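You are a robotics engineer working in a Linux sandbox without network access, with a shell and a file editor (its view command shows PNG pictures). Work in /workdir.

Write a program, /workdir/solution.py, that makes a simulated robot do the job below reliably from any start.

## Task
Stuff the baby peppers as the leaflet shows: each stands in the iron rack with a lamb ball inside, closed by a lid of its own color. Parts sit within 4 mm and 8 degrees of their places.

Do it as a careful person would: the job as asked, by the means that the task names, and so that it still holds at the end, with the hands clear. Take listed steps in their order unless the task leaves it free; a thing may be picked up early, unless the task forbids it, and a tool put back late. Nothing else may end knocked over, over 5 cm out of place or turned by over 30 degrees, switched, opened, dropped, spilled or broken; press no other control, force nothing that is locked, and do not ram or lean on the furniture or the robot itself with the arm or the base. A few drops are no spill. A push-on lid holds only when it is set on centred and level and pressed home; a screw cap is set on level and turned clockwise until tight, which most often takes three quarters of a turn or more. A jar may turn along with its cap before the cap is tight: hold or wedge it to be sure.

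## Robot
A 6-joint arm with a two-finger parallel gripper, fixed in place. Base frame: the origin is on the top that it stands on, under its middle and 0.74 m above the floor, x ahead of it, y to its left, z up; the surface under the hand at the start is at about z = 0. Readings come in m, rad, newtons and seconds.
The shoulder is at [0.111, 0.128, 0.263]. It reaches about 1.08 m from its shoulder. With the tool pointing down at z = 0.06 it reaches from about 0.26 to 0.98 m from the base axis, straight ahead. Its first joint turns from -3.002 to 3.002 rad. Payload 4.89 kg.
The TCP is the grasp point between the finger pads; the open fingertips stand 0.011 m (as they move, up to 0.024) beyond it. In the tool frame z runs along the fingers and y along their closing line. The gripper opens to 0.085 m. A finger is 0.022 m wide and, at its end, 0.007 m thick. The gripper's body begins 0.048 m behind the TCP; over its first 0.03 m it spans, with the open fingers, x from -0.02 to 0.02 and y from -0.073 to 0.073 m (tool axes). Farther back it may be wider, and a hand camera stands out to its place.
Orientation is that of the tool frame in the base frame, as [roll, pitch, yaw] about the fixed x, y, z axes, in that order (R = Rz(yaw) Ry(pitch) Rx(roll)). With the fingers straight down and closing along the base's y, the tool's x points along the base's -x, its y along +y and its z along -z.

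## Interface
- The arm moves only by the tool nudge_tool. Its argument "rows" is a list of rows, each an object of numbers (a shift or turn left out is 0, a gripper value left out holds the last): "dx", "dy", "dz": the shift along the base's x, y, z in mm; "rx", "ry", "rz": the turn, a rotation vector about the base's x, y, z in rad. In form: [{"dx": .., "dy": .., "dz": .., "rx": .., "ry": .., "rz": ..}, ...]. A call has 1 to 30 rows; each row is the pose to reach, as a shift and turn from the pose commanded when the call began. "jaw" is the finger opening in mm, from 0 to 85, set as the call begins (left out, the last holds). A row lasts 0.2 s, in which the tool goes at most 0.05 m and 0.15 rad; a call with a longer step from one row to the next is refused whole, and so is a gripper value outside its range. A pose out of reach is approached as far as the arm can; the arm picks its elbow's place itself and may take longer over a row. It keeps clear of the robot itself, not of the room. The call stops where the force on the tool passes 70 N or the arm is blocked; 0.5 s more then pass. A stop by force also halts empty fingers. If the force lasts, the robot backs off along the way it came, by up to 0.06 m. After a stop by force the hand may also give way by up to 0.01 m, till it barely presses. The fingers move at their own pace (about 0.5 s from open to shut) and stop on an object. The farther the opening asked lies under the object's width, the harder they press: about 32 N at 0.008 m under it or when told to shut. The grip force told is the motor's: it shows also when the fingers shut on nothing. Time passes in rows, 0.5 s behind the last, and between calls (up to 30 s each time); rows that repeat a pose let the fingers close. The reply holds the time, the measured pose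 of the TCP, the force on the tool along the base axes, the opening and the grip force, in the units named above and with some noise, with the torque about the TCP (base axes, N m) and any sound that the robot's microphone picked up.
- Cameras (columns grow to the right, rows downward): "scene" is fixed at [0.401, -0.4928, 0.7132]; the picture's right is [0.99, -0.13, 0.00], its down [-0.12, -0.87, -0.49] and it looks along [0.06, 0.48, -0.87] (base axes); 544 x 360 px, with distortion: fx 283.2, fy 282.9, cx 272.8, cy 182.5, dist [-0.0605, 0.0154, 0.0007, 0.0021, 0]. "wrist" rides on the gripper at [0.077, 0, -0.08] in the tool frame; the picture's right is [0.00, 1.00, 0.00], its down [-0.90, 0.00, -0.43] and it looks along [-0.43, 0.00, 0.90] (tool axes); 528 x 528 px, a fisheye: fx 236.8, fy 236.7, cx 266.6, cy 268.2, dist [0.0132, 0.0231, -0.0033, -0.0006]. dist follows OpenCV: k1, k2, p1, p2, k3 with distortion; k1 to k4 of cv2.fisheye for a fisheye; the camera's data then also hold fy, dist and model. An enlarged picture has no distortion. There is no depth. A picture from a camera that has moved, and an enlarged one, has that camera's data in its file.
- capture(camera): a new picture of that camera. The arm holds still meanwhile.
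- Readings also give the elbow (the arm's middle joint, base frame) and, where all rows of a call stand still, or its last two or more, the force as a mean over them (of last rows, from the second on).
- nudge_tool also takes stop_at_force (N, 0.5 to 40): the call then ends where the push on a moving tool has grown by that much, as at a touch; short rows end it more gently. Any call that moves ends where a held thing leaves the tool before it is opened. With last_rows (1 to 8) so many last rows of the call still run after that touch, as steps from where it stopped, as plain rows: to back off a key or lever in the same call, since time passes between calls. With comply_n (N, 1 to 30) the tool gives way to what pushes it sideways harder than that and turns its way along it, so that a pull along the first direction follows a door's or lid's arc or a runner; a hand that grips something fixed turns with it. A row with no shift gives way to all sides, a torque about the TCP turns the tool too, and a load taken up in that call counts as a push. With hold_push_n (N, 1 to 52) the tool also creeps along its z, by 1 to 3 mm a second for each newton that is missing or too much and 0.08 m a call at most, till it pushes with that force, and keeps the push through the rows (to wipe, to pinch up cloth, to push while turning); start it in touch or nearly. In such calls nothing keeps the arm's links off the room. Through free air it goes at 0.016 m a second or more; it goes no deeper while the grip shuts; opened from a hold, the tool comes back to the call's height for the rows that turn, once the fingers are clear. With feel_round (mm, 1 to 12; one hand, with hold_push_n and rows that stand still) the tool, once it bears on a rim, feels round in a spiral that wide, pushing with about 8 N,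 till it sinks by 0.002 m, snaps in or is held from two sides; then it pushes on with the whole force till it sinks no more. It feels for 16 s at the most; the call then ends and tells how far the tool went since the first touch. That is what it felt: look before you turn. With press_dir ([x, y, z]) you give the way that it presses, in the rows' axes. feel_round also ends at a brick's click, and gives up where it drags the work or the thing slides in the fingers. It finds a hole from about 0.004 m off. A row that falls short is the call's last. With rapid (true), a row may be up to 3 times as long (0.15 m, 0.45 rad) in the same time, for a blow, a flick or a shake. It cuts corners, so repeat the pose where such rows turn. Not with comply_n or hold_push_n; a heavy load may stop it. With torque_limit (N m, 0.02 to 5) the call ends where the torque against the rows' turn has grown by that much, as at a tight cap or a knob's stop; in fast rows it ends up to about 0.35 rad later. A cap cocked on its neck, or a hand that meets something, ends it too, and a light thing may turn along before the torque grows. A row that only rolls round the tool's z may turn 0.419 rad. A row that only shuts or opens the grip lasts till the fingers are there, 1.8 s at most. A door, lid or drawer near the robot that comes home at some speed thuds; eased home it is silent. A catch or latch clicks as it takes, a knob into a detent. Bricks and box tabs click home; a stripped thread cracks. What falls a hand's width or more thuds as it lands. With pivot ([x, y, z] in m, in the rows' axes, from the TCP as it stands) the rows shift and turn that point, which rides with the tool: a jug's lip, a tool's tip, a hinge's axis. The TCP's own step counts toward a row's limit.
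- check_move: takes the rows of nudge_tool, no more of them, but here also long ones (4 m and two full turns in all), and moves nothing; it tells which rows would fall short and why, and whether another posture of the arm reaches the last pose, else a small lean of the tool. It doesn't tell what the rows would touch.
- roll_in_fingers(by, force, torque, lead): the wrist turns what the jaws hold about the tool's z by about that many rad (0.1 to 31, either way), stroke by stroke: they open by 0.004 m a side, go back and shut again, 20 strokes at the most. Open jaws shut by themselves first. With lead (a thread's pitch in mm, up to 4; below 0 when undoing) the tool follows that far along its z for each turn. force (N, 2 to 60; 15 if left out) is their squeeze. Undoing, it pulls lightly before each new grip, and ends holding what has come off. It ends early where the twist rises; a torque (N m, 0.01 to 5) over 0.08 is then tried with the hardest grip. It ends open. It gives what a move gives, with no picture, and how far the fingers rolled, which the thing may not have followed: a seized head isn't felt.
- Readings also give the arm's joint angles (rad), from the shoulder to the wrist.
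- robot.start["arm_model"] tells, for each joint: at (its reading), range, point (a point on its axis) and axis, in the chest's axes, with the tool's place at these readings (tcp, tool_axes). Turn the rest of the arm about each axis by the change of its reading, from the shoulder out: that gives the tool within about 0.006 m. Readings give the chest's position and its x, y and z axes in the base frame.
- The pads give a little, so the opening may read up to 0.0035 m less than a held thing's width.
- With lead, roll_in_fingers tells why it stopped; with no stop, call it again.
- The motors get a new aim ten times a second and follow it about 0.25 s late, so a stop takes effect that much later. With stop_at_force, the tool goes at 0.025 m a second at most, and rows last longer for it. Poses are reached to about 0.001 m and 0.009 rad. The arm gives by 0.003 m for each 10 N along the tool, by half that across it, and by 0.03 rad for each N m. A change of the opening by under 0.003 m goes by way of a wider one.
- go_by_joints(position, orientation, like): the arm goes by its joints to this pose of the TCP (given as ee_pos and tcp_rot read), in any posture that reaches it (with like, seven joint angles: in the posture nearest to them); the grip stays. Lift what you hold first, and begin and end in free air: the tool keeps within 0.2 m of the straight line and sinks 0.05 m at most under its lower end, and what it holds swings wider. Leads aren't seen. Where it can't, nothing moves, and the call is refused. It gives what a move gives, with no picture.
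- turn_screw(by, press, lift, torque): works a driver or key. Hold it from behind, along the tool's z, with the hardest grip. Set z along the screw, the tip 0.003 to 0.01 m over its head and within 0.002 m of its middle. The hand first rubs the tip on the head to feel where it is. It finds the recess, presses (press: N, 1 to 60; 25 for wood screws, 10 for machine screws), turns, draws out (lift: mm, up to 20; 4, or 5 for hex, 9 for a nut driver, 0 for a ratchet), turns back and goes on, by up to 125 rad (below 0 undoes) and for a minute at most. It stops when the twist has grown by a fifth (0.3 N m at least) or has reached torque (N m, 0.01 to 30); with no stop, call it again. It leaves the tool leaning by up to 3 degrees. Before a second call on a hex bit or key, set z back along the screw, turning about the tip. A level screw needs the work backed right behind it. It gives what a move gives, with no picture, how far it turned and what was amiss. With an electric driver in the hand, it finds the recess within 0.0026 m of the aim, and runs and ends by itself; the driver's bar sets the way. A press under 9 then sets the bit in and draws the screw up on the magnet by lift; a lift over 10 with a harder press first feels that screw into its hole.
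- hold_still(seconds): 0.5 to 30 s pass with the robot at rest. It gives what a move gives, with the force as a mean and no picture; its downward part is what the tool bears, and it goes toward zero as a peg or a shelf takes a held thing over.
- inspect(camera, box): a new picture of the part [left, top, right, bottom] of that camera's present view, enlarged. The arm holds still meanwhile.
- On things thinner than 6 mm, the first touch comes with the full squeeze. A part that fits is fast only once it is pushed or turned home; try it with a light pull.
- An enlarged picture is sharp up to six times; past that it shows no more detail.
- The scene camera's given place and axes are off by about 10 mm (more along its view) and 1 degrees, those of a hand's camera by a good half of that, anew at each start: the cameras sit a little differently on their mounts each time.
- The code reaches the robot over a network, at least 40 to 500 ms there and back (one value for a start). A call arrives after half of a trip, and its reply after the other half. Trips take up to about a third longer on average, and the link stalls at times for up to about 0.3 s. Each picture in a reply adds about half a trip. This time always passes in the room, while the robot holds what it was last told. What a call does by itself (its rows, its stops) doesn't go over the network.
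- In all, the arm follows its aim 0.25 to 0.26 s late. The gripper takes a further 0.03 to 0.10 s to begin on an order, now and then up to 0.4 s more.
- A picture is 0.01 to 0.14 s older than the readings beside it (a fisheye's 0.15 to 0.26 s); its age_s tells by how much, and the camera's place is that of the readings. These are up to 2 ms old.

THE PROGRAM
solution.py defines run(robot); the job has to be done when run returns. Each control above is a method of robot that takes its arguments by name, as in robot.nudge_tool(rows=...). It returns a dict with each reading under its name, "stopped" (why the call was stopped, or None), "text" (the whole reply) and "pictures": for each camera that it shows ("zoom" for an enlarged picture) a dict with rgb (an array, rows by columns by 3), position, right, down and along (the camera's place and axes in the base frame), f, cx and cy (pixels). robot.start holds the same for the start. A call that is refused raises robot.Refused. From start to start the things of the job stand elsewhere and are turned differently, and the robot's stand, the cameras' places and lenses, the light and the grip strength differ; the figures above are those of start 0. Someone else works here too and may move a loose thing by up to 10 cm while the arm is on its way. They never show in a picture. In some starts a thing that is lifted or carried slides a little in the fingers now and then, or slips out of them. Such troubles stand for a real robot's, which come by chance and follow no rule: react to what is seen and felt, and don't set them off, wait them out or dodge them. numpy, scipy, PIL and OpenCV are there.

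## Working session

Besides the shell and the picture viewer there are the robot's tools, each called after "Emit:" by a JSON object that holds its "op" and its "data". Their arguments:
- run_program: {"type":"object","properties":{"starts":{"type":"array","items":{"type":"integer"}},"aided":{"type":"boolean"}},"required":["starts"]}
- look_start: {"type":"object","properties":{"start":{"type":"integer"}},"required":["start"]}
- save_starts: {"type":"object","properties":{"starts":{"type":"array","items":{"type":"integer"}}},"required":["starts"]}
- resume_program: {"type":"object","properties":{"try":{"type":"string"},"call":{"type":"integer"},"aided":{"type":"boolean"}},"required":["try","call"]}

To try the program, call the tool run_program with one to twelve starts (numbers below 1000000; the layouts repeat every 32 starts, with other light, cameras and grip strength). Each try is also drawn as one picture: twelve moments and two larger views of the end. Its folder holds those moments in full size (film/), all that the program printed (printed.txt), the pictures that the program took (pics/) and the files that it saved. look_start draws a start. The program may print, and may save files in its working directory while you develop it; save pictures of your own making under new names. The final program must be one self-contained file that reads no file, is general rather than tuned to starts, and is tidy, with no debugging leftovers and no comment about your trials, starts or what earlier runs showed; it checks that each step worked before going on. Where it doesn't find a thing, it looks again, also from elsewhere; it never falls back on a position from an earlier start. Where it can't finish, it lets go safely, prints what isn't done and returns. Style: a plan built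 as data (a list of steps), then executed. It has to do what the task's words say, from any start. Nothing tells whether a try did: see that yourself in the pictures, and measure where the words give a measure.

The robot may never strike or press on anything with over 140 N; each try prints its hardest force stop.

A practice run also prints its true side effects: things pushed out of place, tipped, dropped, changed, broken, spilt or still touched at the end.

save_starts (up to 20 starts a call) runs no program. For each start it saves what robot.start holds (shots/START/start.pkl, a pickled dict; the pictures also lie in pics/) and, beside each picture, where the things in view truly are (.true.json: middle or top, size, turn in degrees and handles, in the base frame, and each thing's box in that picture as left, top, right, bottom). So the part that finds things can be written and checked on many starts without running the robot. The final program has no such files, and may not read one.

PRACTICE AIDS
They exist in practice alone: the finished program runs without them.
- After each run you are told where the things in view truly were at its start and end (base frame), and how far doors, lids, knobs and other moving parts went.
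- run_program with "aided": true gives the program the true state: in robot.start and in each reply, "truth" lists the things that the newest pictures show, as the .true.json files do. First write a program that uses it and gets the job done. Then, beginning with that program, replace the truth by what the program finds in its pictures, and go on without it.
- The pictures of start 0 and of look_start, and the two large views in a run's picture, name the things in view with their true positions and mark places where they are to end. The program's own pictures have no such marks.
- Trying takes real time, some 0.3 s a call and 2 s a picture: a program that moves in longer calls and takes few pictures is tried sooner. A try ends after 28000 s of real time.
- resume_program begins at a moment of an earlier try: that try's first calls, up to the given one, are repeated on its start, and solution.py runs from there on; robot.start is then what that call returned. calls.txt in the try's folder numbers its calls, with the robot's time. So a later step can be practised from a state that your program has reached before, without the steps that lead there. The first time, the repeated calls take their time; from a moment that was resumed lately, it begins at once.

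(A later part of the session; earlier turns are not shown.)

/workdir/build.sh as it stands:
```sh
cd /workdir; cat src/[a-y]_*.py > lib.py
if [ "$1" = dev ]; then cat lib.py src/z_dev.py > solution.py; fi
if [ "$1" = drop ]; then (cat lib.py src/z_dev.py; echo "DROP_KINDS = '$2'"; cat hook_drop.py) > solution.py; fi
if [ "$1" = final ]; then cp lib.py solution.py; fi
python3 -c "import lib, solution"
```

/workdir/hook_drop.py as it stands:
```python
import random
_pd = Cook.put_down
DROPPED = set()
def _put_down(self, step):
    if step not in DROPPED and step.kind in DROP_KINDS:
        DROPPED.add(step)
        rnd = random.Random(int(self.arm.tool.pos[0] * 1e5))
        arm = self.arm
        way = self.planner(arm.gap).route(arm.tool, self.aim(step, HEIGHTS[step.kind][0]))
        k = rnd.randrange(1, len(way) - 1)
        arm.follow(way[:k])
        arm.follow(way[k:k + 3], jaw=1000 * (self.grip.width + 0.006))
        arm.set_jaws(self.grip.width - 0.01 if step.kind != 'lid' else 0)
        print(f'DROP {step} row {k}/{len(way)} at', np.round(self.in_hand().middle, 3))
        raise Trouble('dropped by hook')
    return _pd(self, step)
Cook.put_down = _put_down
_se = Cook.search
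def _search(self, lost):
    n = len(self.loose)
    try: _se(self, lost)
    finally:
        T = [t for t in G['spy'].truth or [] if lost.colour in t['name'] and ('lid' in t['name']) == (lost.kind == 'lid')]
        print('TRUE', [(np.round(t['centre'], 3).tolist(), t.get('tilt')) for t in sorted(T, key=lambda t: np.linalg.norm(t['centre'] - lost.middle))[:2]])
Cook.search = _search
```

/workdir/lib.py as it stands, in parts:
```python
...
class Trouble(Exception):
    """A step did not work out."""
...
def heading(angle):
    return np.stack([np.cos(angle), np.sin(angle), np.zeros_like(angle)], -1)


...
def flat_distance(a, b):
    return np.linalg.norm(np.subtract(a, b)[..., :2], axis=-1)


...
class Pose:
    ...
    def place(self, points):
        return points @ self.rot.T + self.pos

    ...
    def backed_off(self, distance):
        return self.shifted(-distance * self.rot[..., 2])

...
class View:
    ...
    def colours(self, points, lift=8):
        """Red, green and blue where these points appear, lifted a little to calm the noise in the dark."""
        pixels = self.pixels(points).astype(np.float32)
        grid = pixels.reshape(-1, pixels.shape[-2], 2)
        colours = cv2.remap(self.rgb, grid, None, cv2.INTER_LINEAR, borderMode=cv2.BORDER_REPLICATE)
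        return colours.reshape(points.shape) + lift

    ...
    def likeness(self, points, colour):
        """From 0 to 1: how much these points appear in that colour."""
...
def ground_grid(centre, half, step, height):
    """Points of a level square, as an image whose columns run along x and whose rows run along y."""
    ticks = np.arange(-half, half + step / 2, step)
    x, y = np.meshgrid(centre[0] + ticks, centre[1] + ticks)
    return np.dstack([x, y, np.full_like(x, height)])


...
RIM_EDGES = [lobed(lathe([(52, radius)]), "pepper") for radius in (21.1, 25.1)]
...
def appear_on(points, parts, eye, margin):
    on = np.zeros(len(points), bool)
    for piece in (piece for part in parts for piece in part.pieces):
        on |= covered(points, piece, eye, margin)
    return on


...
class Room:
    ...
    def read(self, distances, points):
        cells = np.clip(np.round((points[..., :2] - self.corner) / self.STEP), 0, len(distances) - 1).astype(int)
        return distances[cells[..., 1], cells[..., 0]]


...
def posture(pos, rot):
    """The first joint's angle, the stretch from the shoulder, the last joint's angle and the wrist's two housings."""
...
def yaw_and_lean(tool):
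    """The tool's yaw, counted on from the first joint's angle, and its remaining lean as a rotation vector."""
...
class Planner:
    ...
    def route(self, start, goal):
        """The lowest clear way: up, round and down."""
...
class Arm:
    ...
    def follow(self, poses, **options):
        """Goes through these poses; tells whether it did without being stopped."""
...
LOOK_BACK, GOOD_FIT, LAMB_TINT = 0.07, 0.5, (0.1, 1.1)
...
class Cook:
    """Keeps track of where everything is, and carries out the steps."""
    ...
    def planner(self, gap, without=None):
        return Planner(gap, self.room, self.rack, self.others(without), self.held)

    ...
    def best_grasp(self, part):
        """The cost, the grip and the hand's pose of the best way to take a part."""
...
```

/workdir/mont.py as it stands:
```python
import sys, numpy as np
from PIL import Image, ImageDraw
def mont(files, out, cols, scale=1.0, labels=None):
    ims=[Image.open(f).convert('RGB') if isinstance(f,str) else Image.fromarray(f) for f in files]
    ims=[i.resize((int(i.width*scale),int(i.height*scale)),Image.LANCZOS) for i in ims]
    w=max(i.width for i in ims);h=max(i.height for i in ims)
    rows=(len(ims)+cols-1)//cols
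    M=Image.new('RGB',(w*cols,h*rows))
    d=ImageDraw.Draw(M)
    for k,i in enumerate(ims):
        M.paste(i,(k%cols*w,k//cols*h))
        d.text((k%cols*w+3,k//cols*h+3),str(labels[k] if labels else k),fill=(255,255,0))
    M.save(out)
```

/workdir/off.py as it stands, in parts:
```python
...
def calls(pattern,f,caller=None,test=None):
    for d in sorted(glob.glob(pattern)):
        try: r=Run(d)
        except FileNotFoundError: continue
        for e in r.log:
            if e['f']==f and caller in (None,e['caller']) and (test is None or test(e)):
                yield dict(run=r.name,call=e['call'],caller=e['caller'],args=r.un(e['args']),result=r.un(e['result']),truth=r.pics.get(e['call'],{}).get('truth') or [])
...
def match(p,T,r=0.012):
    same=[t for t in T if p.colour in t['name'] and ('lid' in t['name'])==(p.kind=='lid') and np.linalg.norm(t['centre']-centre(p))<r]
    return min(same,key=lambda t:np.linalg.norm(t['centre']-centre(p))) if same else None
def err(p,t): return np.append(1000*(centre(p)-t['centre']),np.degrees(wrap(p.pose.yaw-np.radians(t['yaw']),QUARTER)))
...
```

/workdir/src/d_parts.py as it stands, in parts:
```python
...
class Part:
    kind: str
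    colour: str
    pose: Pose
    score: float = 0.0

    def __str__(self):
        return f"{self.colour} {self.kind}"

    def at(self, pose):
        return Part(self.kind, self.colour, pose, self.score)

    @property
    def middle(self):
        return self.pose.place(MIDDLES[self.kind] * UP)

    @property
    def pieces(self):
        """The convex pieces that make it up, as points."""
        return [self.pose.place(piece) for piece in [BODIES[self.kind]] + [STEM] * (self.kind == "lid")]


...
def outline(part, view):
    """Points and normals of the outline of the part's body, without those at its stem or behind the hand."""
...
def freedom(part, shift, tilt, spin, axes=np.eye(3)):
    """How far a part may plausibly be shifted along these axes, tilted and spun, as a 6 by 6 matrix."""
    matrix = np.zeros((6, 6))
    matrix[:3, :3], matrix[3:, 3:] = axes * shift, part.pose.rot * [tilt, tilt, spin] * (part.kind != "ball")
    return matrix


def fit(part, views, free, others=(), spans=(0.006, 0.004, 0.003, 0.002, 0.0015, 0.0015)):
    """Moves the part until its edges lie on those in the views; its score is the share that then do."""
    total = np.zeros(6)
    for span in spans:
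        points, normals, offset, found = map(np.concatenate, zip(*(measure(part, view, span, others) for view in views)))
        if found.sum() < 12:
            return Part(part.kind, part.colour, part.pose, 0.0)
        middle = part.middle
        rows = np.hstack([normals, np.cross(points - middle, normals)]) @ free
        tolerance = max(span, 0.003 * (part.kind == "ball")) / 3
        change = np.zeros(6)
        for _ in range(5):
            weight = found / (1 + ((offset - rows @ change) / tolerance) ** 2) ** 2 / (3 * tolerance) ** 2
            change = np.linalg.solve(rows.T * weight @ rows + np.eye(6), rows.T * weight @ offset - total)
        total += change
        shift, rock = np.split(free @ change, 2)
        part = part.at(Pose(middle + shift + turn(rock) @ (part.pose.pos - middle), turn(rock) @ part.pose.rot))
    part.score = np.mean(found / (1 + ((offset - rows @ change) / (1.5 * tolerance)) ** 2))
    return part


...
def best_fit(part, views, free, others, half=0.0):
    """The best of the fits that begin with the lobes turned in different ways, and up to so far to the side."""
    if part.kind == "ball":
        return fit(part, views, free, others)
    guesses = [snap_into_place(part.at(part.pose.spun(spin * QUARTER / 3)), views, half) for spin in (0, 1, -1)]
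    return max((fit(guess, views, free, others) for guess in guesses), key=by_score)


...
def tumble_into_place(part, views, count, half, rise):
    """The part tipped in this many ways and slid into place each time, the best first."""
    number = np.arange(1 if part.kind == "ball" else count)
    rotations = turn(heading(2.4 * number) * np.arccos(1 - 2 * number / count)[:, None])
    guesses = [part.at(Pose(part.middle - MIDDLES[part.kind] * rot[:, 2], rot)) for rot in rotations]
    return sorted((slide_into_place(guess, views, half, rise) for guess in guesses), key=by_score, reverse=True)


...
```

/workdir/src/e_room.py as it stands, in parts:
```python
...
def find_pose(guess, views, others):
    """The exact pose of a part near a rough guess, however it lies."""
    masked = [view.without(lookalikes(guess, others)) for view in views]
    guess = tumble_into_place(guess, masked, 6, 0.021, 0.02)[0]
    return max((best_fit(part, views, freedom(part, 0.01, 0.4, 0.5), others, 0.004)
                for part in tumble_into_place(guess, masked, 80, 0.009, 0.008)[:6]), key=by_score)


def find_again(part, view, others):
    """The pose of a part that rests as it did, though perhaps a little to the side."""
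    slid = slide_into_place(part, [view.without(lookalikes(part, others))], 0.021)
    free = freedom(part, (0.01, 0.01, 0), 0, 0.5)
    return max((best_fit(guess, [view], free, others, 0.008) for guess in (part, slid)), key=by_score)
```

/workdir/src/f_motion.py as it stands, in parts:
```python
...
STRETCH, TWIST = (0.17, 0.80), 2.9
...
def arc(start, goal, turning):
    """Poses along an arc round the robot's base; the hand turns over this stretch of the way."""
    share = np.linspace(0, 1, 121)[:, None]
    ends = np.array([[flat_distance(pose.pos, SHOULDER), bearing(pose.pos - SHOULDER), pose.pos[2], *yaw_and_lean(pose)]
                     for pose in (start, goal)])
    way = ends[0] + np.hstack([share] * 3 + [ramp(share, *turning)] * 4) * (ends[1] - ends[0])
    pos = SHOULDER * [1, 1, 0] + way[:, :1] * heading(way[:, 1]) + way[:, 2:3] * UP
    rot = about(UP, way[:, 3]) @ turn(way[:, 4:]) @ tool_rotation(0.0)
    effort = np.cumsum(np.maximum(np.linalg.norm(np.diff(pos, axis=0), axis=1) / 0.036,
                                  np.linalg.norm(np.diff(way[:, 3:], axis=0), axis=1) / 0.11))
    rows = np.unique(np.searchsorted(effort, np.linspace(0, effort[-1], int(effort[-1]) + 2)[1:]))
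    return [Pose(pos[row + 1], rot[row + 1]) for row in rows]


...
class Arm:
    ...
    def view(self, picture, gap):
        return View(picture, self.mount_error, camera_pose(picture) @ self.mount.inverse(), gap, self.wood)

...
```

```bash
cd /workdir; grep -E '^ *(498|499|500)\b' runs/016_start14/calls.txt | cut -c1-300; cat > t16.py <<'E'
from off import *
np.set_printoptions(precision=3)
for run,c in (('runs/016_start14',498),('runs/016_start1',777)):
  for e in calls(run,'find_pose',test=lambda e:e['call']==c):
    g,views,others=e['args']; p=e['result']; start=views[-1].tool
    cook=Cook.__new__(Cook); cook.room=None; cook.held=None; cook.loose=others; cook.placed={}; cook.rack=None
    cost,grip,grasp=cook.best_grasp(p); goal=grasp.backed_off(LOOK_BACK)
    way=cook.planner(grip.opening).route(start,goal)
    print(cost); print(np.array([[*w.pos,*yaw_and_lean(w),*posture(w.pos,w.rot)[:3]] for w in [start]+way]))
E
python3 t16.py
```

```text
498 920.8 s inspect
499 925.0 s nudge_tool
500 926.7 s nudge_tool
0.129052180237415
[[ 0.376  0.824  0.141 -0.629  0.    -0.001  0.     1.052  0.782  1.681]
 [ 0.376  0.824  0.141 -0.629  0.    -0.001  0.     1.052  0.782  1.681]
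 [ 0.376  0.824  0.141 -0.629  0.    -0.001  0.     1.052  0.782  1.681]
 [ 0.376  0.824  0.141 -0.496 -0.016  0.003  0.     1.051  0.786  1.547]
 [ 0.376  0.824  0.14  -0.397 -0.028  0.006  0.     1.051  0.789  1.448]
 [ 0.376  0.825  0.139 -0.298 -0.041  0.01   0.     1.052  0.793  1.35 ]
 [ 0.376  0.825  0.139 -0.198 -0.053  0.013  0.     1.054  0.796  1.252]
 [ 0.376  0.825  0.138 -0.066 -0.07   0.017  0.     1.057  0.801  1.123]
 [ 0.376  0.826  0.138  0.033 -0.082  0.02   0.     1.06   0.804  1.027]
 [ 0.376  0.826  0.137  0.133 -0.094  0.024  0.     1.063  0.807  0.932]
 [ 0.376  0.826  0.136  0.232 -0.107  0.027  0.     1.067  0.81   0.838]
 [ 0.376  0.826  0.136  0.331 -0.119  0.03   0.     1.072  0.812  0.744]
 [ 0.376  0.827  0.135  0.464 -0.135  0.034  0.     1.078  0.813  0.619]
 [ 0.376  0.827  0.134  0.563 -0.148  0.037  0.     1.084  0.814  0.526]
 [ 0.376  0.827  0.134  0.663 -0.16   0.041  0.     1.089  0.814  0.433]
 [ 0.376  0.827  0.133  0.762 -0.172  0.044  0.     1.095  0.813  0.34 ]
 [ 0.376  0.828  0.133  0.894 -0.189  0.048  0.     1.102  0.811  0.215]
 [ 0.376  0.828  0.132  0.994 -0.201  0.051  0.     1.107  0.808  0.121]
 [ 0.376  0.828  0.131  1.093 -0.213  0.054  0.     1.112  0.805  0.026]
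 [ 0.376  0.829  0.131  1.192 -0.226  0.058  0.     1.117  0.8   -0.071]
 [ 0.376  0.829  0.13   1.292 -0.238  0.061  0.     1.121  0.795 -0.168]
 [ 0.376  0.834  0.118  1.358 -0.246  0.063  0.     1.127  0.795 -0.231]
 [ 0.376  0.834  0.118  1.358 -0.246  0.063  0.     1.127  0.795 -0.231]
 [ 0.376  0.834  0.118  1.358 -0.246  0.063  0.     1.127  0.795 -0.231]]
13.715564856561159
[[ 0.457  0.763  0.14  -0.743  0.001  0.002  0.     0.934  0.759  1.677]
 [ 0.457  0.763  0.14  -0.743  0.001  0.002  0.     0.934  0.759  1.677]
 [ 0.457  0.763  0.14  -0.743  0.001  0.002  0.     0.934  0.759  1.677]
 [ 0.444  0.77   0.113 -0.687  0.001  0.015  0.     0.947  0.755  1.634]
 [ 0.444  0.77   0.112 -0.574  0.001  0.041  0.     0.94   0.754  1.514]
 [ 0.444  0.77   0.112 -0.517  0.001  0.054  0.     0.937  0.755  1.454]
 [ 0.443  0.771  0.111 -0.405  0.001  0.08   0.     0.931  0.757  1.335]
 [ 0.443  0.771  0.11  -0.292  0.002  0.106  0.     0.925  0.76   1.215]
 [ 0.442  0.771  0.109 -0.179  0.002  0.132  0.     0.92   0.765  1.096]
 [ 0.442  0.771  0.108 -0.066  0.002  0.157  0.     0.917  0.771  0.977]
 [ 0.442  0.772  0.107  0.047  0.002  0.183  0.     0.915  0.779  0.86 ]
 [ 0.441  0.772  0.106  0.16   0.003  0.209  0.     0.915  0.787  0.744]
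 [ 0.441  0.772  0.105  0.273  0.003  0.235  0.     0.916  0.796  0.629]
 [ 0.441  0.772  0.105  0.329  0.003  0.248  0.     0.917  0.801  0.573]
 [ 0.44   0.772  0.104  0.442  0.003  0.274  0.     0.921  0.811  0.463]
 [ 0.44   0.773  0.103  0.555  0.004  0.3    0.     0.926  0.822  0.356]
 [ 0.439  0.773  0.102  0.668  0.004  0.325  0.     0.933  0.832  0.251]
 [ 0.439  0.773  0.101  0.781  0.004  0.351  0.     0.942  0.842  0.151]
 [ 0.438  0.773  0.1    0.894  0.004  0.377  0.     0.952  0.851  0.053]
 [ 0.438  0.774  0.099  1.007  0.005  0.403  0.     0.964  0.859 -0.041]
 [ 0.438  0.774  0.099  1.063  0.005  0.416  0.     0.97   0.863 -0.087]
 [ 0.437  0.774  0.098  1.176  0.005  0.442  0.     0.983  0.87  -0.176]
 [ 0.437  0.774  0.097  1.289  0.005  0.468  0.     0.997  0.875 -0.263]
 [ 0.436  0.774  0.096  1.402  0.006  0.494  0.     1.012  0.878 -0.349]
 [ 0.436  0.775  0.095  1.515  0.006  0.519  0.     1.027  0.879 -0.433]
 [ 0.436  0.775  0.094  1.628  0.006  0.545  0.     1.043  0.879 -0.516]
 [ 0.435  0.775  0.094  1.741  0.006  0.571  0.     1.059  0.876 -0.6  ]
 [ 0.435  0.775  0.093  1.854  0.007  0.597  0.     1.075  0.871 -0.685]
 [ 0.435  0.775  0.092  1.91   0.007  0.61   0.     1.082  0.868 -0.728]
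 [ 0.434  0.776  0.091  2.023  0.007  0.636  0.     1.098  0.86  -0.818]
 [ 0.434  0.776  0.09   2.136  0.007  0.662  0.     1.113  0.849 -0.912]
 [ 0.433  0.776  0.09   2.249  0.008  0.688  0.     1.127  0.837 -1.012]
 [ 0.433  0.776  0.089  2.362  0.008  0.713  0.     1.14   0.822 -1.12 ]
 [ 0.432  0.776  0.088  2.474  0.008  0.739  0.     1.151  0.806 -1.238]
 [ 0.432  0.777  0.087  2.587  0.008  0.765  0.     1.161  0.788 -1.368]
 [ 0.432  0.777  0.086  2.644  0.008  0.778  0.     1.165  0.778 -1.438]
 [ 0.432  0.777  0.086  2.644  0.008  0.778  0.     1.165  0.778 -1.438]
 [ 0.432  0.777  0.065  2.644  0.008  0.778  0.     1.165  0.779 -1.438]]
```

```bash
cd /workdir; python3 - <<'E'
def sub(path, old, new, count=1):
    s=open(path).read(); assert s.count(old)>=1,(path,old); open(path,'w').write(s.replace(old,new,count))
sub('src/f_motion.py','''    effort = np.cumsum(''','''    stretch = posture(pos, rot)[1]
    pos += (np.clip(stretch, *STRETCH) - stretch)[:, None] * heading(way[:, 1])
    effort = np.cumsum(''')
sub('src/f_motion.py','"""Poses along an arc round the robot\'s base; the hand turns over this stretch of the way."""','"""Poses along an arc round the robot\'s base, kept within reach; the hand turns over this part of the way."""')
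E
sh build.sh; cat > t16.py <<'E'
from off import *
def rim_shows(pepper, view, lid):
    inner, outer = (pepper.pose.place(RIM_EDGES[0] * [s, s, 1]) for s in (0.9, 1.1))
    step = view.colours(outer).sum(-1) > 1.3 * view.colours(inner).sum(-1)
    return np.mean(step & appear_on(inner, [lid], view.camera.pos, -0.001))
A=[];B=[]
for e in calls('runs/01[56]*','best_fit','look_at_seat',test=lambda e:e['result'][1]=='lid'):
    p=e['result']; v=e['args'][1][0]; pe=[o for o in e['args'][3] if o.kind=='pepper' and flat_distance(o.middle,p.middle)<0.02]
    if not pe: continue
    pe=pe[0]; points = ground_grid(pe.middle, 0.009, 0.001, pe.pose.pos[2] + 0.028).reshape(-1, 3)
    lam=np.mean(v.likeness(points,'lamb')); (A if lam>0.4 else B).append(rim_shows(pe,v,p))
print('open',np.sort(A)*100); print('closed',np.sort(B)[-12:]*100)
for e in calls('runs/016*','find_pose'):
    p=e['result']; t=match(p,e['truth'],0.02); low=min(x[:,2].min() for x in p.pieces)
    if p.score<0.72 or low<-0.003 or (t and (abs(np.degrees(p.pose.tilt)-t['tilt'])>5 and p.kind!='ball' or np.linalg.norm(err(p,t)[:3])>3.5)):
        print(e['run'],e['call'],p,'%.2f tilt %.0f low %.0f'%(p.score,np.degrees(p.pose.tilt),low*1000),(t['tilt'],err(p,t)[:3]) if t else p.middle*1000)
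E
python3 t16.py
```

```text
open [ 71.9  75.   75.   77.1  81.2 100.  100.  100.  100.  100.  100.  100.  100.  100.  100.  100.  100.  100.  100.  100.  100.  100.  100.  100.  100.  100.  100.  100.  100.  100.  100.
 100.  100.  100.  100.  100. ]
closed [16.7 17.7 17.7 18.8 18.8 19.8 20.8 20.8 21.9 21.9 27.1 28.1]
016_start1 43 green pepper 0.84 tilt 80 low -3 (80, array([ 0.4,  0.8, -1.1]))
016_start1 81 red pepper 0.77 tilt 80 low -3 (80, array([ 0.1,  0.5, -1. ]))
016_start1 122 yellow pepper 0.84 tilt 80 low -3 (80, array([ 0.3, -0.5, -0.8]))
016_start1 218 red pepper 0.67 tilt 81 low -4 (80, array([-0.1,  1.1, -1.6]))
016_start1 239 red pepper 0.69 tilt 80 low -4 (80, array([-0.2,  0.8, -1.7]))
016_start1 629 red lid 0.84 tilt 179 low -25 [517.7 754.2   4.5]
016_start1 777 red lid 0.83 tilt 179 low -24 [482.5 748.5   4.8]
016_start1 863 red lid 0.83 tilt 179 low -24 [482.5 748.8   4.8]
016_start19 509 green lid 0.18 tilt 90 low -2 [ 824.  -236.8   23.3]
016_start7 43 red pepper 0.67 tilt 82 low -4 (80, array([-0.4, -0.6, -1.1]))
016_start7 186 green pepper 0.90 tilt 81 low -3 (80, array([ 0.7, -0.2, -1. ]))
016_start7 230 green pepper 0.89 tilt 81 low -3 (80, array([ 0.4,  0.2, -1. ]))
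```

```bash
cd /workdir; python3 - <<'E'
def sub(path, old, new, count=1):
    s=open(path).read(); assert s.count(old)>=1,(path,old); open(path,'w').write(s.replace(old,new,count))
d='src/d_parts.py'
sub(d,'''def fit(part, views''','''def rim_shows(pepper, view, lid):
    """How much of a pepper's bright rim round its dark mouth shows where the lid would hide it."""
    inner, outer = (pepper.pose.place(RIM_EDGES[0] * [scale, scale, 1]) for scale in (0.9, 1.1))
    edge = view.colours(outer).sum(-1) > 1.3 * view.colours(inner).sum(-1)
    return np.mean(edge & appear_on(inner, [lid], view.camera.pos, -0.001))


def is_possible(part, views, others):
    """No part reaches into the table, and an open pepper is no lid, though it has the same outline."""
    below = [other for other in others if (part.kind, other.kind) == ("lid", "pepper")
             and flat_distance(other.middle, part.middle) < 0.02]
    return part.bottom > -0.008 and all(np.mean([rim_shows(pepper, view, part) for view in views]) < 0.45
                                        for pepper in below)


def fit(part, views''')
sub(d,'''(1.5 * tolerance)) ** 2))
''','''(1.5 * tolerance)) ** 2)) * is_possible(part, views, others)
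''')
sub(d,'''    @property
    def pieces(self):''','''    @property
    def bottom(self):
        return np.vstack(self.pieces)[:, 2].min()

    @property
    def pieces(self):''')
s=open('src/e_room.py').read()
a=s.index('    return max((best_fit(part, views, freedom(part, 0.01'); b=s.index('\n\ndef find_again')
s=s[:a]+'''    guesses = sorted(tumble_into_place(guess, masked, 80, 0.009, 0.008), key=lambda part: part.bottom < -0.012)
    return max((best_fit(part, views, freedom(part, 0.01, 0.4, 0.5), others, 0.004) for part in guesses[:6]),
               key=by_score)
'''+s[b:]
open('src/e_room.py','w').write(s)
s=open('hook_drop.py').read()
s=s.replace("DROPPED = set()","DROPPED = []").replace("if step not in DROPPED and","if DROPPED.count(step) < 1 and").replace("DROPPED.add(step)","DROPPED.append(step)")
s=s.replace("        arm.follow(way[:k])\n","        if not arm.follow(way[:k]): raise Trouble('real slip')\n").replace("[:2]])","[:1]])")
open('hook_drop.py','w').write(s)
E
sh build.sh drop lid; cat > t16.py <<'E'
from off import *
for e in calls('runs/016*','find_pose',test=lambda e:e['result'][1]=='lid'):
    p=find_pose(*e['args']); t=match(p,e['truth'],0.02)
    print(e['run'],e['call'],p,'%.2f tilt %.0f low %.0f'%(p.score,np.degrees(p.pose.tilt),p.bottom*1000),(t['tilt'],err(p,t)[:3]) if t else p.middle*1000)
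E
python3 t16.py; cat > drops.sh <<'E'
for d in "$@"; do echo "== $d"; grep -v '^$' $d/printed.txt | sed 's/np.float64//g' | awk '/^DROP/{p=1} p' | grep -E 'find_pose|grasp cost|^[a-zA-Z]|!!|\?\?' | grep -v 'dropped by hook' | sed -E 's/ at hole /#/; s/row [0-9]*\/[0-9]* at.*//; s/.*find_pose [a-z]* [a-z]* ([0-9.]*) at (\[[^]]*\]).* tilt ([0-9]+) (\|.*)?$/<\1 \2 t\3>/; s/ *grasp cost ([0-9.]*) tilt ([0-9]*) width 0.0*/g\1:\2:/; s/^[a-z]* [a-z]*#[0-9]: /;/; s/  */ /g' | grep -v ^TRUE | cut -c1-90 | awk '/^DROP/{if(l)print l; l=$0; next} {l=l" "$0} END{print l}' | cut -c6-${W:-420}; done
E
```

```text
016_start1 629 red lid 0.84 tilt 1 low -1 [517.7 754.2   9.2]
016_start1 667 yellow lid 0.90 tilt 0 low -1 (0, array([ 0.6,  0.5, -0.5]))
016_start1 717 yellow lid 0.81 tilt 1 low -0 (0, array([-0. ,  0.7, -0.2]))
016_start1 756 red lid 0.85 tilt 0 low -1 [517.6 754.5   9.3]
016_start1 777 red lid 0.83 tilt 0 low -1 [482.4 748.5   9.4]
016_start1 811 green lid 0.88 tilt 1 low -0 (0, array([ 0.2,  0.6, -0.3]))
016_start1 863 red lid 0.83 tilt 0 low -1 [482.4 748.8   9.4]
016_start14 462 red lid 0.74 tilt 1 low 58 [428.1 689.6  68.3]
016_start14 498 green lid 0.76 tilt 42 low -1 (42, array([-0.4,  0.7,  0.7]))
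016_start14 538 yellow lid 0.90 tilt 0 low -0 (0, array([ 0.4, -0.3, -0.2]))
016_start14 597 red lid 0.78 tilt 0 low -0 (0, array([-0.4, -0.3,  0. ]))
016_start19 471 red lid 0.85 tilt 0 low 0 [ 617.4 -533.3   10.2]
016_start19 509 green lid 0.19 tilt 90 low -2 [ 824.4 -237.4   23.3]
016_start19 516 green lid 0.74 tilt 65 low -2 (66, array([ 0.2, -0.6, -0.1]))
016_start19 553 yellow lid 0.90 tilt 0 low 0 (0, array([ 0.3, -0.1,  0.1]))
016_start19 589 yellow lid 0.88 tilt 0 low 1 (0, array([-0.4,  0.2,  0.5]))
016_start19 625 green lid 0.88 tilt 0 low -0 (0, array([ 0.4, -0.6,  0.1]))
016_start24 395 red lid 0.76 tilt 51 low 31 [399.7 693.5  52.6]
016_start24 443 yellow lid 0.88 tilt 0 low 0 (0, array([-0.3,  0.1,  0.5]))
016_start24 482 yellow lid 0.76 tilt 34 low 29 (34, array([ 0.5,  0. , -0.1]))
016_start24 513 yellow lid 0.83 tilt 0 low 0 (0, array([0.3, 0.2, 0.5]))
016_start24 585 yellow lid 0.84 tilt 0 low 0 (0, array([-0.1,  0.1,  0.4]))
016_start24 606 green lid 0.84 tilt 1 low -0 (0, array([ 0.4,  0.1, -0.2]))
016_start29 528 yellow lid 0.83 tilt 1 low -0 (0, array([-0.4, -0.9, -0. ]))
016_start29 566 green lid 0.87 tilt 1 low -0 (0, array([-0.2, -0.6, -0.3]))
016_start7 486 red lid 0.88 tilt 0 low -0 [853.3 186.    9.6]
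016_start7 547 yellow lid 0.91 tilt 0 low -1 (0, array([ 0.7,  0.2, -0.6]))
016_start7 631 red lid 0.87 tilt 0 low -1 (0, array([-0.1, -0.5, -0.4]))
```

Emit:
{"op": "run_program", "data": {"starts": [1,7,14,19,24,29], "aided": true}}

```text
start 1: the program ran to its end; ended at 1310 s after 664 calls; force stops 0; side effects: none; picture: runs/017_start1/film.png
truly, at the start (base frame, m): iron pepper rack middle [0.292, 0.617, 0.016], turned 46.0 degrees; red baby pepper middle [0.124, 0.527, 0.026], turned 148.0 degrees; lamb ball middle [0.146, 0.689, 0.02], turned -135.0 degrees; red pepper lid middle [0.415, 0.919, 0.02], turned -136.0 degrees; yellow baby pepper middle [0.001, 0.572, 0.026], turned 164.0 degrees; lamb ball middle [0.192, 0.735, 0.02], turned -85.0 degrees; yellow pepper lid middle [0.558, 0.547, 0.02], turned 28.0 degrees; green baby pepper middle [0.151, 0.314, 0.026], turned 158.0 degrees; lamb ball middle [0.303, 0.8, 0.016], turned -43.0 degrees; green pepper lid middle [0.464, 0.866, 0.02], turned 153.0 degrees; green baby pepper middle [0.042, 0.655, 0.026], turned 68.0 degrees; lamb ball middle [0.11, 0.726, 0.02], turned 15.0 degrees; green pepper lid middle [0.412, 0.759, 0.02], turned 39.0 degrees; yellow baby pepper middle [0.337, 0.401, 0.026], turned 172.0 degrees; lamb ball middle [0.189, 0.818, 0.02], turned 91.0 degrees; yellow pepper lid middle [0.352, 0.854, 0.02], turned 89.0 degrees
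truly, at the end (base frame, m): iron pepper rack middle [0.292, 0.617, 0.016], turned 46.0 degrees; red baby pepper middle [0.318, 0.7, 0.032], turned 136.0 degrees; red pepper lid middle [0.267, 0.532, 0.072], turned -134.0 degrees; yellow baby pepper middle [0.264, 0.644, 0.032], turned 135.0 degrees; yellow pepper lid middle [0.32, 0.59, 0.072], turned -134.0 degrees; green baby pepper middle [0.209, 0.589, 0.032], turned 137.0 degrees; green pepper lid middle [0.375, 0.646, 0.072], turned 46.0 degrees; green baby pepper middle [0.375, 0.647, 0.032], turned 46.0 degrees; green pepper lid middle [0.209, 0.588, 0.072], turned 45.0 degrees; yellow baby pepper middle [0.32, 0.59, 0.032], turned -134.0 degrees; yellow pepper lid middle [0.264, 0.644, 0.072], turned 47.0 degrees; red baby pepper middle [0.267, 0.533, 0.032], turned 47.0 degrees; red pepper lid middle [0.317, 0.699, 0.072], turned -48.0 degrees; meatball dish middle [0.173, 0.753, 0.005], turned 45.0 degrees; leaflet middle [-0.008, 0.825, 0.133], turned 44.0 degrees; air knob middle [0.032, 0.329, 0.01], turned 45.0 degrees

start 7: the program ran to its end; ended at 896 s after 450 calls; force stops 0; side effects: none; picture: runs/017_start7/film.png
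truly, at the start (base frame, m): iron pepper rack middle [0.609, 0.241, 0.016], turned -1.0 degrees; red baby pepper middle [0.396, 0.193, 0.026], turned 173.0 degrees; lamb ball middle [0.529, 0.383, 0.02], turned 177.0 degrees; red pepper lid middle [0.882, 0.374, 0.02], turned -25.0 degrees; yellow baby pepper middle [0.313, 0.36, 0.026], turned -145.0 degrees; lamb ball middle [0.599, 0.366, 0.02], turned 177.0 degrees; yellow pepper lid middle [0.8, 0.137, 0.02], turned -116.0 degrees; green baby pepper middle [0.526, -0.017, 0.026], turned 82.0 degrees; lamb ball middle [0.657, 0.376, 0.02], turned -83.0 degrees; green pepper lid middle [0.878, 0.277, 0.02], turned -87.0 degrees; green baby pepper middle [0.422, 0.422, 0.026], turned -73.0 degrees; lamb ball middle [0.532, 0.435, 0.02], turned -33.0 degrees; green pepper lid middle [0.796, 0.257, 0.02], turned -18.0 degrees; yellow baby pepper middle [0.593, 0.099, 0.026], turned -174.0 degrees; lamb ball middle [0.595, 0.431, 0.02], turned 17.0 degrees; yellow pepper lid middle [0.757, 0.383, 0.02], turned -142.0 degrees
truly, at the end (base frame, m): iron pepper rack middle [0.609, 0.241, 0.016], turned -1.0 degrees; red baby pepper middle [0.688, 0.281, 0.032], turned 180.0 degrees; red pepper lid middle [0.688, 0.281, 0.072], turned 0.0 degrees; yellow baby pepper middle [0.609, 0.203, 0.032], turned 179.0 degrees; yellow pepper lid middle [0.609, 0.203, 0.072], turned -90.0 degrees; green baby pepper middle [0.687, 0.2, 0.032], turned 178.0 degrees; green pepper lid middle [0.687, 0.2, 0.072], turned -91.0 degrees; green baby pepper middle [0.532, 0.282, 0.032], turned -92.0 degrees; green pepper lid middle [0.532, 0.28, 0.072], turned -1.0 degrees; yellow baby pepper middle [0.61, 0.281, 0.032], turned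 -159.0 degrees; yellow pepper lid middle [0.61, 0.282, 0.072], turned 177.0 degrees; red baby pepper middle [0.531, 0.203, 0.032], turned -1.0 degrees; red pepper lid middle [0.53, 0.203, 0.072], turned 91.0 degrees; meatball dish middle [0.596, 0.407, 0.005], turned -3.0 degrees; leaflet middle [0.564, 0.6, 0.133], turned -3.0 degrees

start 14: the program ran to its end; ended at 860 s after 481 calls; force stops 0; side effects: none; picture: runs/017_start14/film.png
truly, at the start (base frame, m): iron pepper rack middle [0.329, 0.668, 0.016], turned 45.0 degrees; red baby pepper middle [0.191, 0.543, 0.026], turned 162.0 degrees; lamb ball middle [0.182, 0.725, 0.02], turned -135.0 degrees; red pepper lid middle [0.422, 0.949, 0.02], turned -117.0 degrees; yellow baby pepper middle [0.011, 0.661, 0.026], turned -129.0 degrees; lamb ball middle [0.227, 0.77, 0.02], turned -85.0 degrees; yellow pepper lid middle [0.575, 0.677, 0.02], turned -85.0 degrees; green baby pepper middle [0.209, 0.367, 0.026], turned 96.0 degrees; lamb ball middle [0.272, 0.815, 0.02], turned -35.0 degrees; green pepper lid middle [0.514, 0.898, 0.02], turned -5.0 degrees; green baby pepper middle [0.059, 0.583, 0.026], turned 82.0 degrees; lamb ball middle [0.081, 0.704, 0.016], turned 117.0 degrees; green pepper lid middle [0.446, 0.829, 0.02], turned 18.0 degrees; yellow baby pepper middle [0.326, 0.416, 0.026], turned 91.0 degrees; lamb ball middle [0.19, 0.807, 0.02], turned 65.0 degrees; yellow pepper lid middle [0.346, 0.871, 0.02], turned -166.0 degrees
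truly, at the end (base frame, m): iron pepper rack middle [0.329, 0.668, 0.016], turned 45.0 degrees; red baby pepper middle [0.357, 0.75, 0.032], turned 138.0 degrees; red pepper lid middle [0.357, 0.75, 0.072], turned -135.0 degrees; yellow baby pepper middle [0.357, 0.641, 0.032], turned -135.0 degrees; yellow pepper lid middle [0.357, 0.641, 0.072], turned -135.0 degrees; green baby pepper middle [0.246, 0.641, 0.032], turned 134.0 degrees; green pepper lid middle [0.414, 0.694, 0.072], turned -45.0 degrees; green baby pepper middle [0.413, 0.695, 0.032], turned 135.0 degrees; green pepper lid middle [0.247, 0.64, 0.072], turned 45.0 degrees; yellow baby pepper middle [0.302, 0.696, 0.032], turned 136.0 degrees; yellow pepper lid middle [0.303, 0.696, 0.072], turned -135.0 degrees; red baby pepper middle [0.302, 0.586, 0.032], turned 46.0 degrees; red pepper lid middle [0.302, 0.585, 0.072], turned -45.0 degrees; meatball dish middle [0.208, 0.787, 0.005], turned 45.0 degrees; leaflet middle [0.064, 0.921, 0.133], turned 46.0 degrees

start 19: the program ran to its end; ended at 719 s after 417 calls; force stops 0; side effects: none; picture: runs/017_start19/film.png
truly, at the start (base frame, m): iron pepper rack middle [0.552, -0.234, 0.016], turned -52.0 degrees; red baby pepper middle [0.372, -0.093, 0.026], turned 128.0 degrees; lamb ball middle [0.619, -0.076, 0.02], turned 135.0 degrees; red pepper lid middle [0.857, -0.326, 0.02], turned 5.0 degrees; yellow baby pepper middle [0.579, 0.074, 0.026], turned 138.0 degrees; lamb ball middle [0.664, -0.121, 0.02], turned -175.0 degrees; yellow pepper lid middle [0.656, -0.414, 0.02], turned -83.0 degrees; green baby pepper middle [0.268, -0.09, 0.026], turned 134.0 degrees; lamb ball middle [0.79, -0.175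, 0.016], turned -112.0 degrees; green pepper lid middle [0.799, -0.402, 0.02], turned -173.0 degrees; green baby pepper middle [0.471, 0.034, 0.026], turned -130.0 degrees; lamb ball middle [0.655, -0.039, 0.02], turned -75.0 degrees; green pepper lid middle [0.723, -0.348, 0.02], turned -87.0 degrees; yellow baby pepper middle [0.322, -0.231, 0.026], turned -20.0 degrees; lamb ball middle [0.701, -0.084, 0.02], turned -25.0 degrees; yellow pepper lid middle [0.834, -0.229, 0.02], turned 52.0 degrees
truly, at the end (base frame, m): iron pepper rack middle [0.552, -0.234, 0.016], turned -52.0 degrees; red baby pepper middle [0.631, -0.272, 0.032], turned 128.0 degrees; red pepper lid middle [0.63, -0.271, 0.072], turned 38.0 degrees; yellow baby pepper middle [0.52, -0.258, 0.032], turned 34.0 degrees; yellow pepper lid middle [0.52, -0.258, 0.072], turned -54.0 degrees; green baby pepper middle [0.535, -0.148, 0.032], turned 127.0 degrees; green pepper lid middle [0.569, -0.316, 0.072], turned 131.0 degrees; green baby pepper middle [0.57, -0.318, 0.032], turned 128.0 degrees; green pepper lid middle [0.534, -0.148, 0.072], turned -51.0 degrees; yellow baby pepper middle [0.583, -0.21, 0.032], turned 38.0 degrees; yellow pepper lid middle [0.582, -0.21, 0.072], turned 36.0 degrees; red baby pepper middle [0.474, -0.197, 0.032], turned -53.0 degrees; red pepper lid middle [0.474, -0.198, 0.072], turned 40.0 degrees; meatball dish middle [0.682, -0.103, 0.005], turned -45.0 degrees; leaflet middle [0.861, 0.018, 0.133], turned -45.0 degrees

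start 24: the program ran to its end; ended at 1166 s after 596 calls; force stops 0; side effects: none; picture: runs/017_start24/film.png
truly, at the start (base frame, m): iron pepper rack middle [0.293, 0.633, 0.016], turned 45.0 degrees; red baby pepper middle [0.134, 0.492, 0.026], turned 39.0 degrees; lamb ball middle [0.146, 0.689, 0.02], turned -135.0 degrees; red pepper lid middle [0.332, 0.963, 0.02], turned 17.0 degrees; yellow baby pepper middle [0.005, 0.561, 0.026], turned 106.0 degrees; lamb ball middle [0.191, 0.735, 0.02], turned -85.0 degrees; yellow pepper lid middle [0.576, 0.637, 0.02], turned -26.0 degrees; green baby pepper middle [0.16, 0.392, 0.026], turned 52.0 degrees; lamb ball middle [0.291, 0.81, 0.016], turned 29.0 degrees; green pepper lid middle [0.4, 0.906, 0.02], turned -47.0 degrees; green baby pepper middle [0.074, 0.622, 0.026], turned -63.0 degrees; lamb ball middle [0.109, 0.726, 0.02], turned 15.0 degrees; green pepper lid middle [0.473, 0.729, 0.02], turned 9.0 degrees; yellow baby pepper middle [0.375, 0.463, 0.026], turned -122.0 degrees; lamb ball middle [0.155, 0.771, 0.02], turned 65.0 degrees; yellow pepper lid middle [0.349, 0.85, 0.02], turned 77.0 degrees
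truly, at the end (base frame, m): iron pepper rack middle [0.293, 0.633, 0.016], turned 45.0 degrees; red baby pepper middle [0.322, 0.715, 0.032], turned 45.0 degrees; red pepper lid middle [0.265, 0.547, 0.072], turned -45.0 degrees; yellow baby pepper middle [0.263, 0.661, 0.032], turned 49.0 degrees; yellow pepper lid middle [0.264, 0.66, 0.072], turned 135.0 degrees; green baby pepper middle [0.21, 0.603, 0.032], turned 45.0 degrees; green pepper lid middle [0.21, 0.602, 0.072], turned -44.0 degrees; green baby pepper middle [0.378, 0.662, 0.032], turned -48.0 degrees; green pepper lid middle [0.379, 0.661, 0.072], turned 45.0 degrees; yellow baby pepper middle [0.319, 0.603, 0.032], turned -43.0 degrees; yellow pepper lid middle [0.319, 0.604, 0.072], turned -134.0 degrees; red baby pepper middle [0.265, 0.548, 0.032], turned -135.0 degrees; red pepper lid middle [0.321, 0.712, 0.072], turned 47.0 degrees; meatball dish middle [0.173, 0.753, 0.005], turned 45.0 degrees; leaflet middle [0.037, 0.886, 0.133], turned 42.0 degrees

start 29: the program ran to its end; ended at 769 s after 410 calls; force stops 0; side effects: none; picture: runs/017_start29/film.png
truly, at the start (base frame, m): iron pepper rack middle [0.605, 0.24, 0.016], turned 0.0 degrees; red baby pepper middle [0.426, 0.332, 0.026], turned -175.0 degrees; lamb ball middle [0.529, 0.381, 0.02], turned 178.0 degrees; red pepper lid middle [0.872, 0.435, 0.02], turned -22.0 degrees; yellow baby pepper middle [0.331, 0.307, 0.026], turned -147.0 degrees; lamb ball middle [0.593, 0.378, 0.02], turned -132.0 degrees; yellow pepper lid middle [0.698, 0.069, 0.02], turned 141.0 degrees; green baby pepper middle [0.38, 0.222, 0.026], turned 59.0 degrees; lamb ball middle [0.657, 0.376, 0.02], turned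 -82.0 degrees; green pepper lid middle [0.903, 0.21, 0.02], turned 11.0 degrees; green baby pepper middle [0.431, 0.438, 0.026], turned 93.0 degrees; lamb ball middle [0.531, 0.433, 0.02], turned -32.0 degrees; green pepper lid middle [0.823, 0.297, 0.02], turned -32.0 degrees; yellow baby pepper middle [0.462, 0.082, 0.026], turned -29.0 degrees; lamb ball middle [0.595, 0.43, 0.02], turned 18.0 degrees; yellow pepper lid middle [0.763, 0.399, 0.02], turned -39.0 degrees
truly, at the end (base frame, m): iron pepper rack middle [0.605, 0.24, 0.016], turned 0.0 degrees; red baby pepper middle [0.683, 0.28, 0.032], turned -180.0 degrees; red pepper lid middle [0.683, 0.28, 0.072], turned 0.0 degrees; yellow baby pepper middle [0.604, 0.279, 0.032], turned -90.0 degrees; yellow pepper lid middle [0.606, 0.2, 0.072], turned -179.0 degrees; green baby pepper middle [0.683, 0.201, 0.032], turned 90.0 degrees; green pepper lid middle [0.682, 0.201, 0.072], turned -1.0 degrees; green baby pepper middle [0.527, 0.278, 0.032], turned -1.0 degrees; green pepper lid middle [0.527, 0.278, 0.072], turned 0.0 degrees; yellow baby pepper middle [0.606, 0.2, 0.032], turned -1.0 degrees; yellow pepper lid middle [0.603, 0.277, 0.072], turned -2.0 degrees; red baby pepper middle [0.527, 0.201, 0.032], turned -91.0 degrees; red pepper lid middle [0.526, 0.201, 0.072], turned 1.0 degrees; meatball dish middle [0.594, 0.404, 0.005], turned -2.0 degrees; leaflet middle [0.677, 0.609, 0.133], turned 3.0 degrees
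```

```bash
cd /workdir; sh drops.sh runs/017*
```

```text
== runs/017_start1
green lid#1  <0.87 [0.414 0.761 0.009] t0> g0.00:0:1 g0.00:0:1
red lid#4  <0.93 [0.461 0.669 0.019] t125> g0.07:20:1 g0.00:0:1
yellow lid#2  <0.84 [0.301 0.713 0.068] t1> g0.00:1:1 g0.13:20:1
yellow lid#5  <0.83 [0.386 0.573 0.017] t40> g0.15:10:1 g6.79:20:48 <0.78 [0.371 0.421 0.008] t0> g0.05:15:1
red lid#3  <0.85 [0.406 0.532 0.019] t125> g6.98:5:48 <0.78 [0.403 0.458 0.009] t0> g0.04:10:1 g0.04:15:1
green lid#6  <0.88 [0.401 0.729 0.02 ] t126> g10.48:19:48 ;the fingers did not get hold of it <0.88 [0.401 0.729 0.02 ] t126> g9.93:21:48 ;the fingers did not get hold of it <0.89 [0.401 0.729 0.02 ] t126> g10.03:20:48 ;the fingers did not get hold of it <0.89 [0.401 0.729 0.02 ] t126> g10.30:19:48 ;the fingers did not get hold of it <0.88 [0.401 0.729 0.02 ] t126> g9.93:21:48  !! call 575 t 1136.8 stopped in ro
== runs/017_start14
red lid#4  <0.77 [0.373 0.648 0.068] t1> g0.00:1:1 g0.00:5:1
green lid#1  <0.92 [0.446 0.829 0.01 ] t0> g0.00:5:1 g0.01:5:1
yellow lid#5  <0.89 [0.465 0.667 0.019] t41> g0.16:10:1 g0.00:5:1
yellow lid#2  <0.89 [0.346 0.87 0.01 ] t0> g0.00:5:1 g0.12:25:1
green lid#6  <0.91 [0.485 0.767 0.02 ] t126> g6.91:8:48 <0.86 [0.359 0.437 0.009] t0> g0.03:10:1 g0.16:30:1
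red lid#3  <0.78 [0.364 0.771 0.068] t1> g0.00:1:1 All six peppers are stuffed and closed. calls 481 t 859.9 real 890 cpu 41 fmax 2.5
== runs/017_start19
red lid#3  <0.79 [ 0.542 -0.299 0.066] t10> g0.01:6:1 g0.00:0:1
green lid#6  <0.83 [ 0.633 -0.231 0.052] t57> g0.45:28:1 g0.00:0:1
yellow lid#2  g0.00:0:1
yellow lid#5  g0.11:20:1
green lid#1  <0.76 [ 0.609 -0.322 0.052] t62> g0.74:24:1 g0.04:15:1
red lid#4  <0.86 [ 0.818 -0.32 0.01 ] t0> g0.00:0:1 All six peppers are stuffed and closed. calls 417 t 718.9 real 716 cpu 29 fmax 5.6
== runs/017_start24
red lid#4  <0.78 [0.344 0.636 0.054] t56> g0.12:25:1 g0.00:0:1
green lid#1  <0.79 [0.311 0.664 0.048] t37> g0.04:15:1 g0.00:0:1  ?? call 299 {'heard': 'thud'}
yellow lid#5  <0.89 [0.35 0.849 0.011] t0> g0.00:0:1 ;it does not sit right g0.14:26:1 ;it has turned in the fingers <0.85 [0.381 0.449 0.011] t0> g0.04:10:1 ;it does not sit right g0.07:10:1 g0.04:10:1
yellow lid#2  <0.72 [0.3 0.66 0.066] t17> g0.03:7:1 ;its place is not where it was g4.69:26:1 ;it is not where it was <0.85 [0.322 0.664 0.04 ] t0> g3.88:10:1
green lid#6  <0.81 [0.32 0.663 0.04 ] t0> g4.13:15:1 g6.16:16:48 ;it is not where it was <0.79 [0.348 0.633 0.054] t101> g14.90:25:48 ;the fingers did not get hold of it <0.71 [0.333 0.652 0.05 ] t123> g12.38:9:48 <0.79 [0.401 0.468 0.011] t0> g0.04:10:1
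red lid#3  <0.77 [0.329 0.675 0.052] t58> g5.60:28:1 All six peppers are stuffed and closed. calls 596 t 1166.0 real 1199 cpu 57 fmax 2.4
== runs/017_start29
red lid#4  g0.00:0:1
green lid#1  <0.83 [0.615 0.294 0.068] t0> g0.00:0:1 g0.01:5:1
yellow lid#5  <0.90 [0.699 0.069 0.01 ] t0> g0.01:5:1 g0.00:0:1
yellow lid#2  g0.11:25:1
green lid#6  <0.79 [0.724 0.188 0.05 ] t47> g0.10:22:1 g0.00:5:1
red lid#3  <0.86 [0.872 0.433 0.01 ] t0> g0.00:5:1 All six peppers are stuffed and closed. calls 410 t 768.9 real 723 cpu 31 fmax 3.4
== runs/017_start7
red lid#4  <0.82 [0.887 0.178 0.01 ] t0> g0.04:15:1 g0.00:0:1
green lid#1  <0.88 [0.797 0.256 0.01 ] t0> g0.00:0:1 g0.00:0:1
yellow lid#5  <0.91 [0.776 0.148 0.01 ] t0> g0.00:0:1 g0.00:0:1
yellow lid#2   !! call 341 t 683.3 stopped in row 6: the held thing left the tool; the commande [0.6104, ;the move was stopped: stopped in row 6: the held thing left the tool; the commanded pose  g0.00:1:1 g0.00:1:1 g0.00:1:1 g0.02:10:1
green lid#6  <0.90 [0.845 0.263 0.01 ] t1> g0.00:1:1 g0.02:10:1
red lid#3  <0.85 [0.83 0.35 0.01] t0> g0.00:0:1 All six peppers are stuffed and closed. calls 450 t 896.3 real 843 cpu 38 fmax 3.5
```

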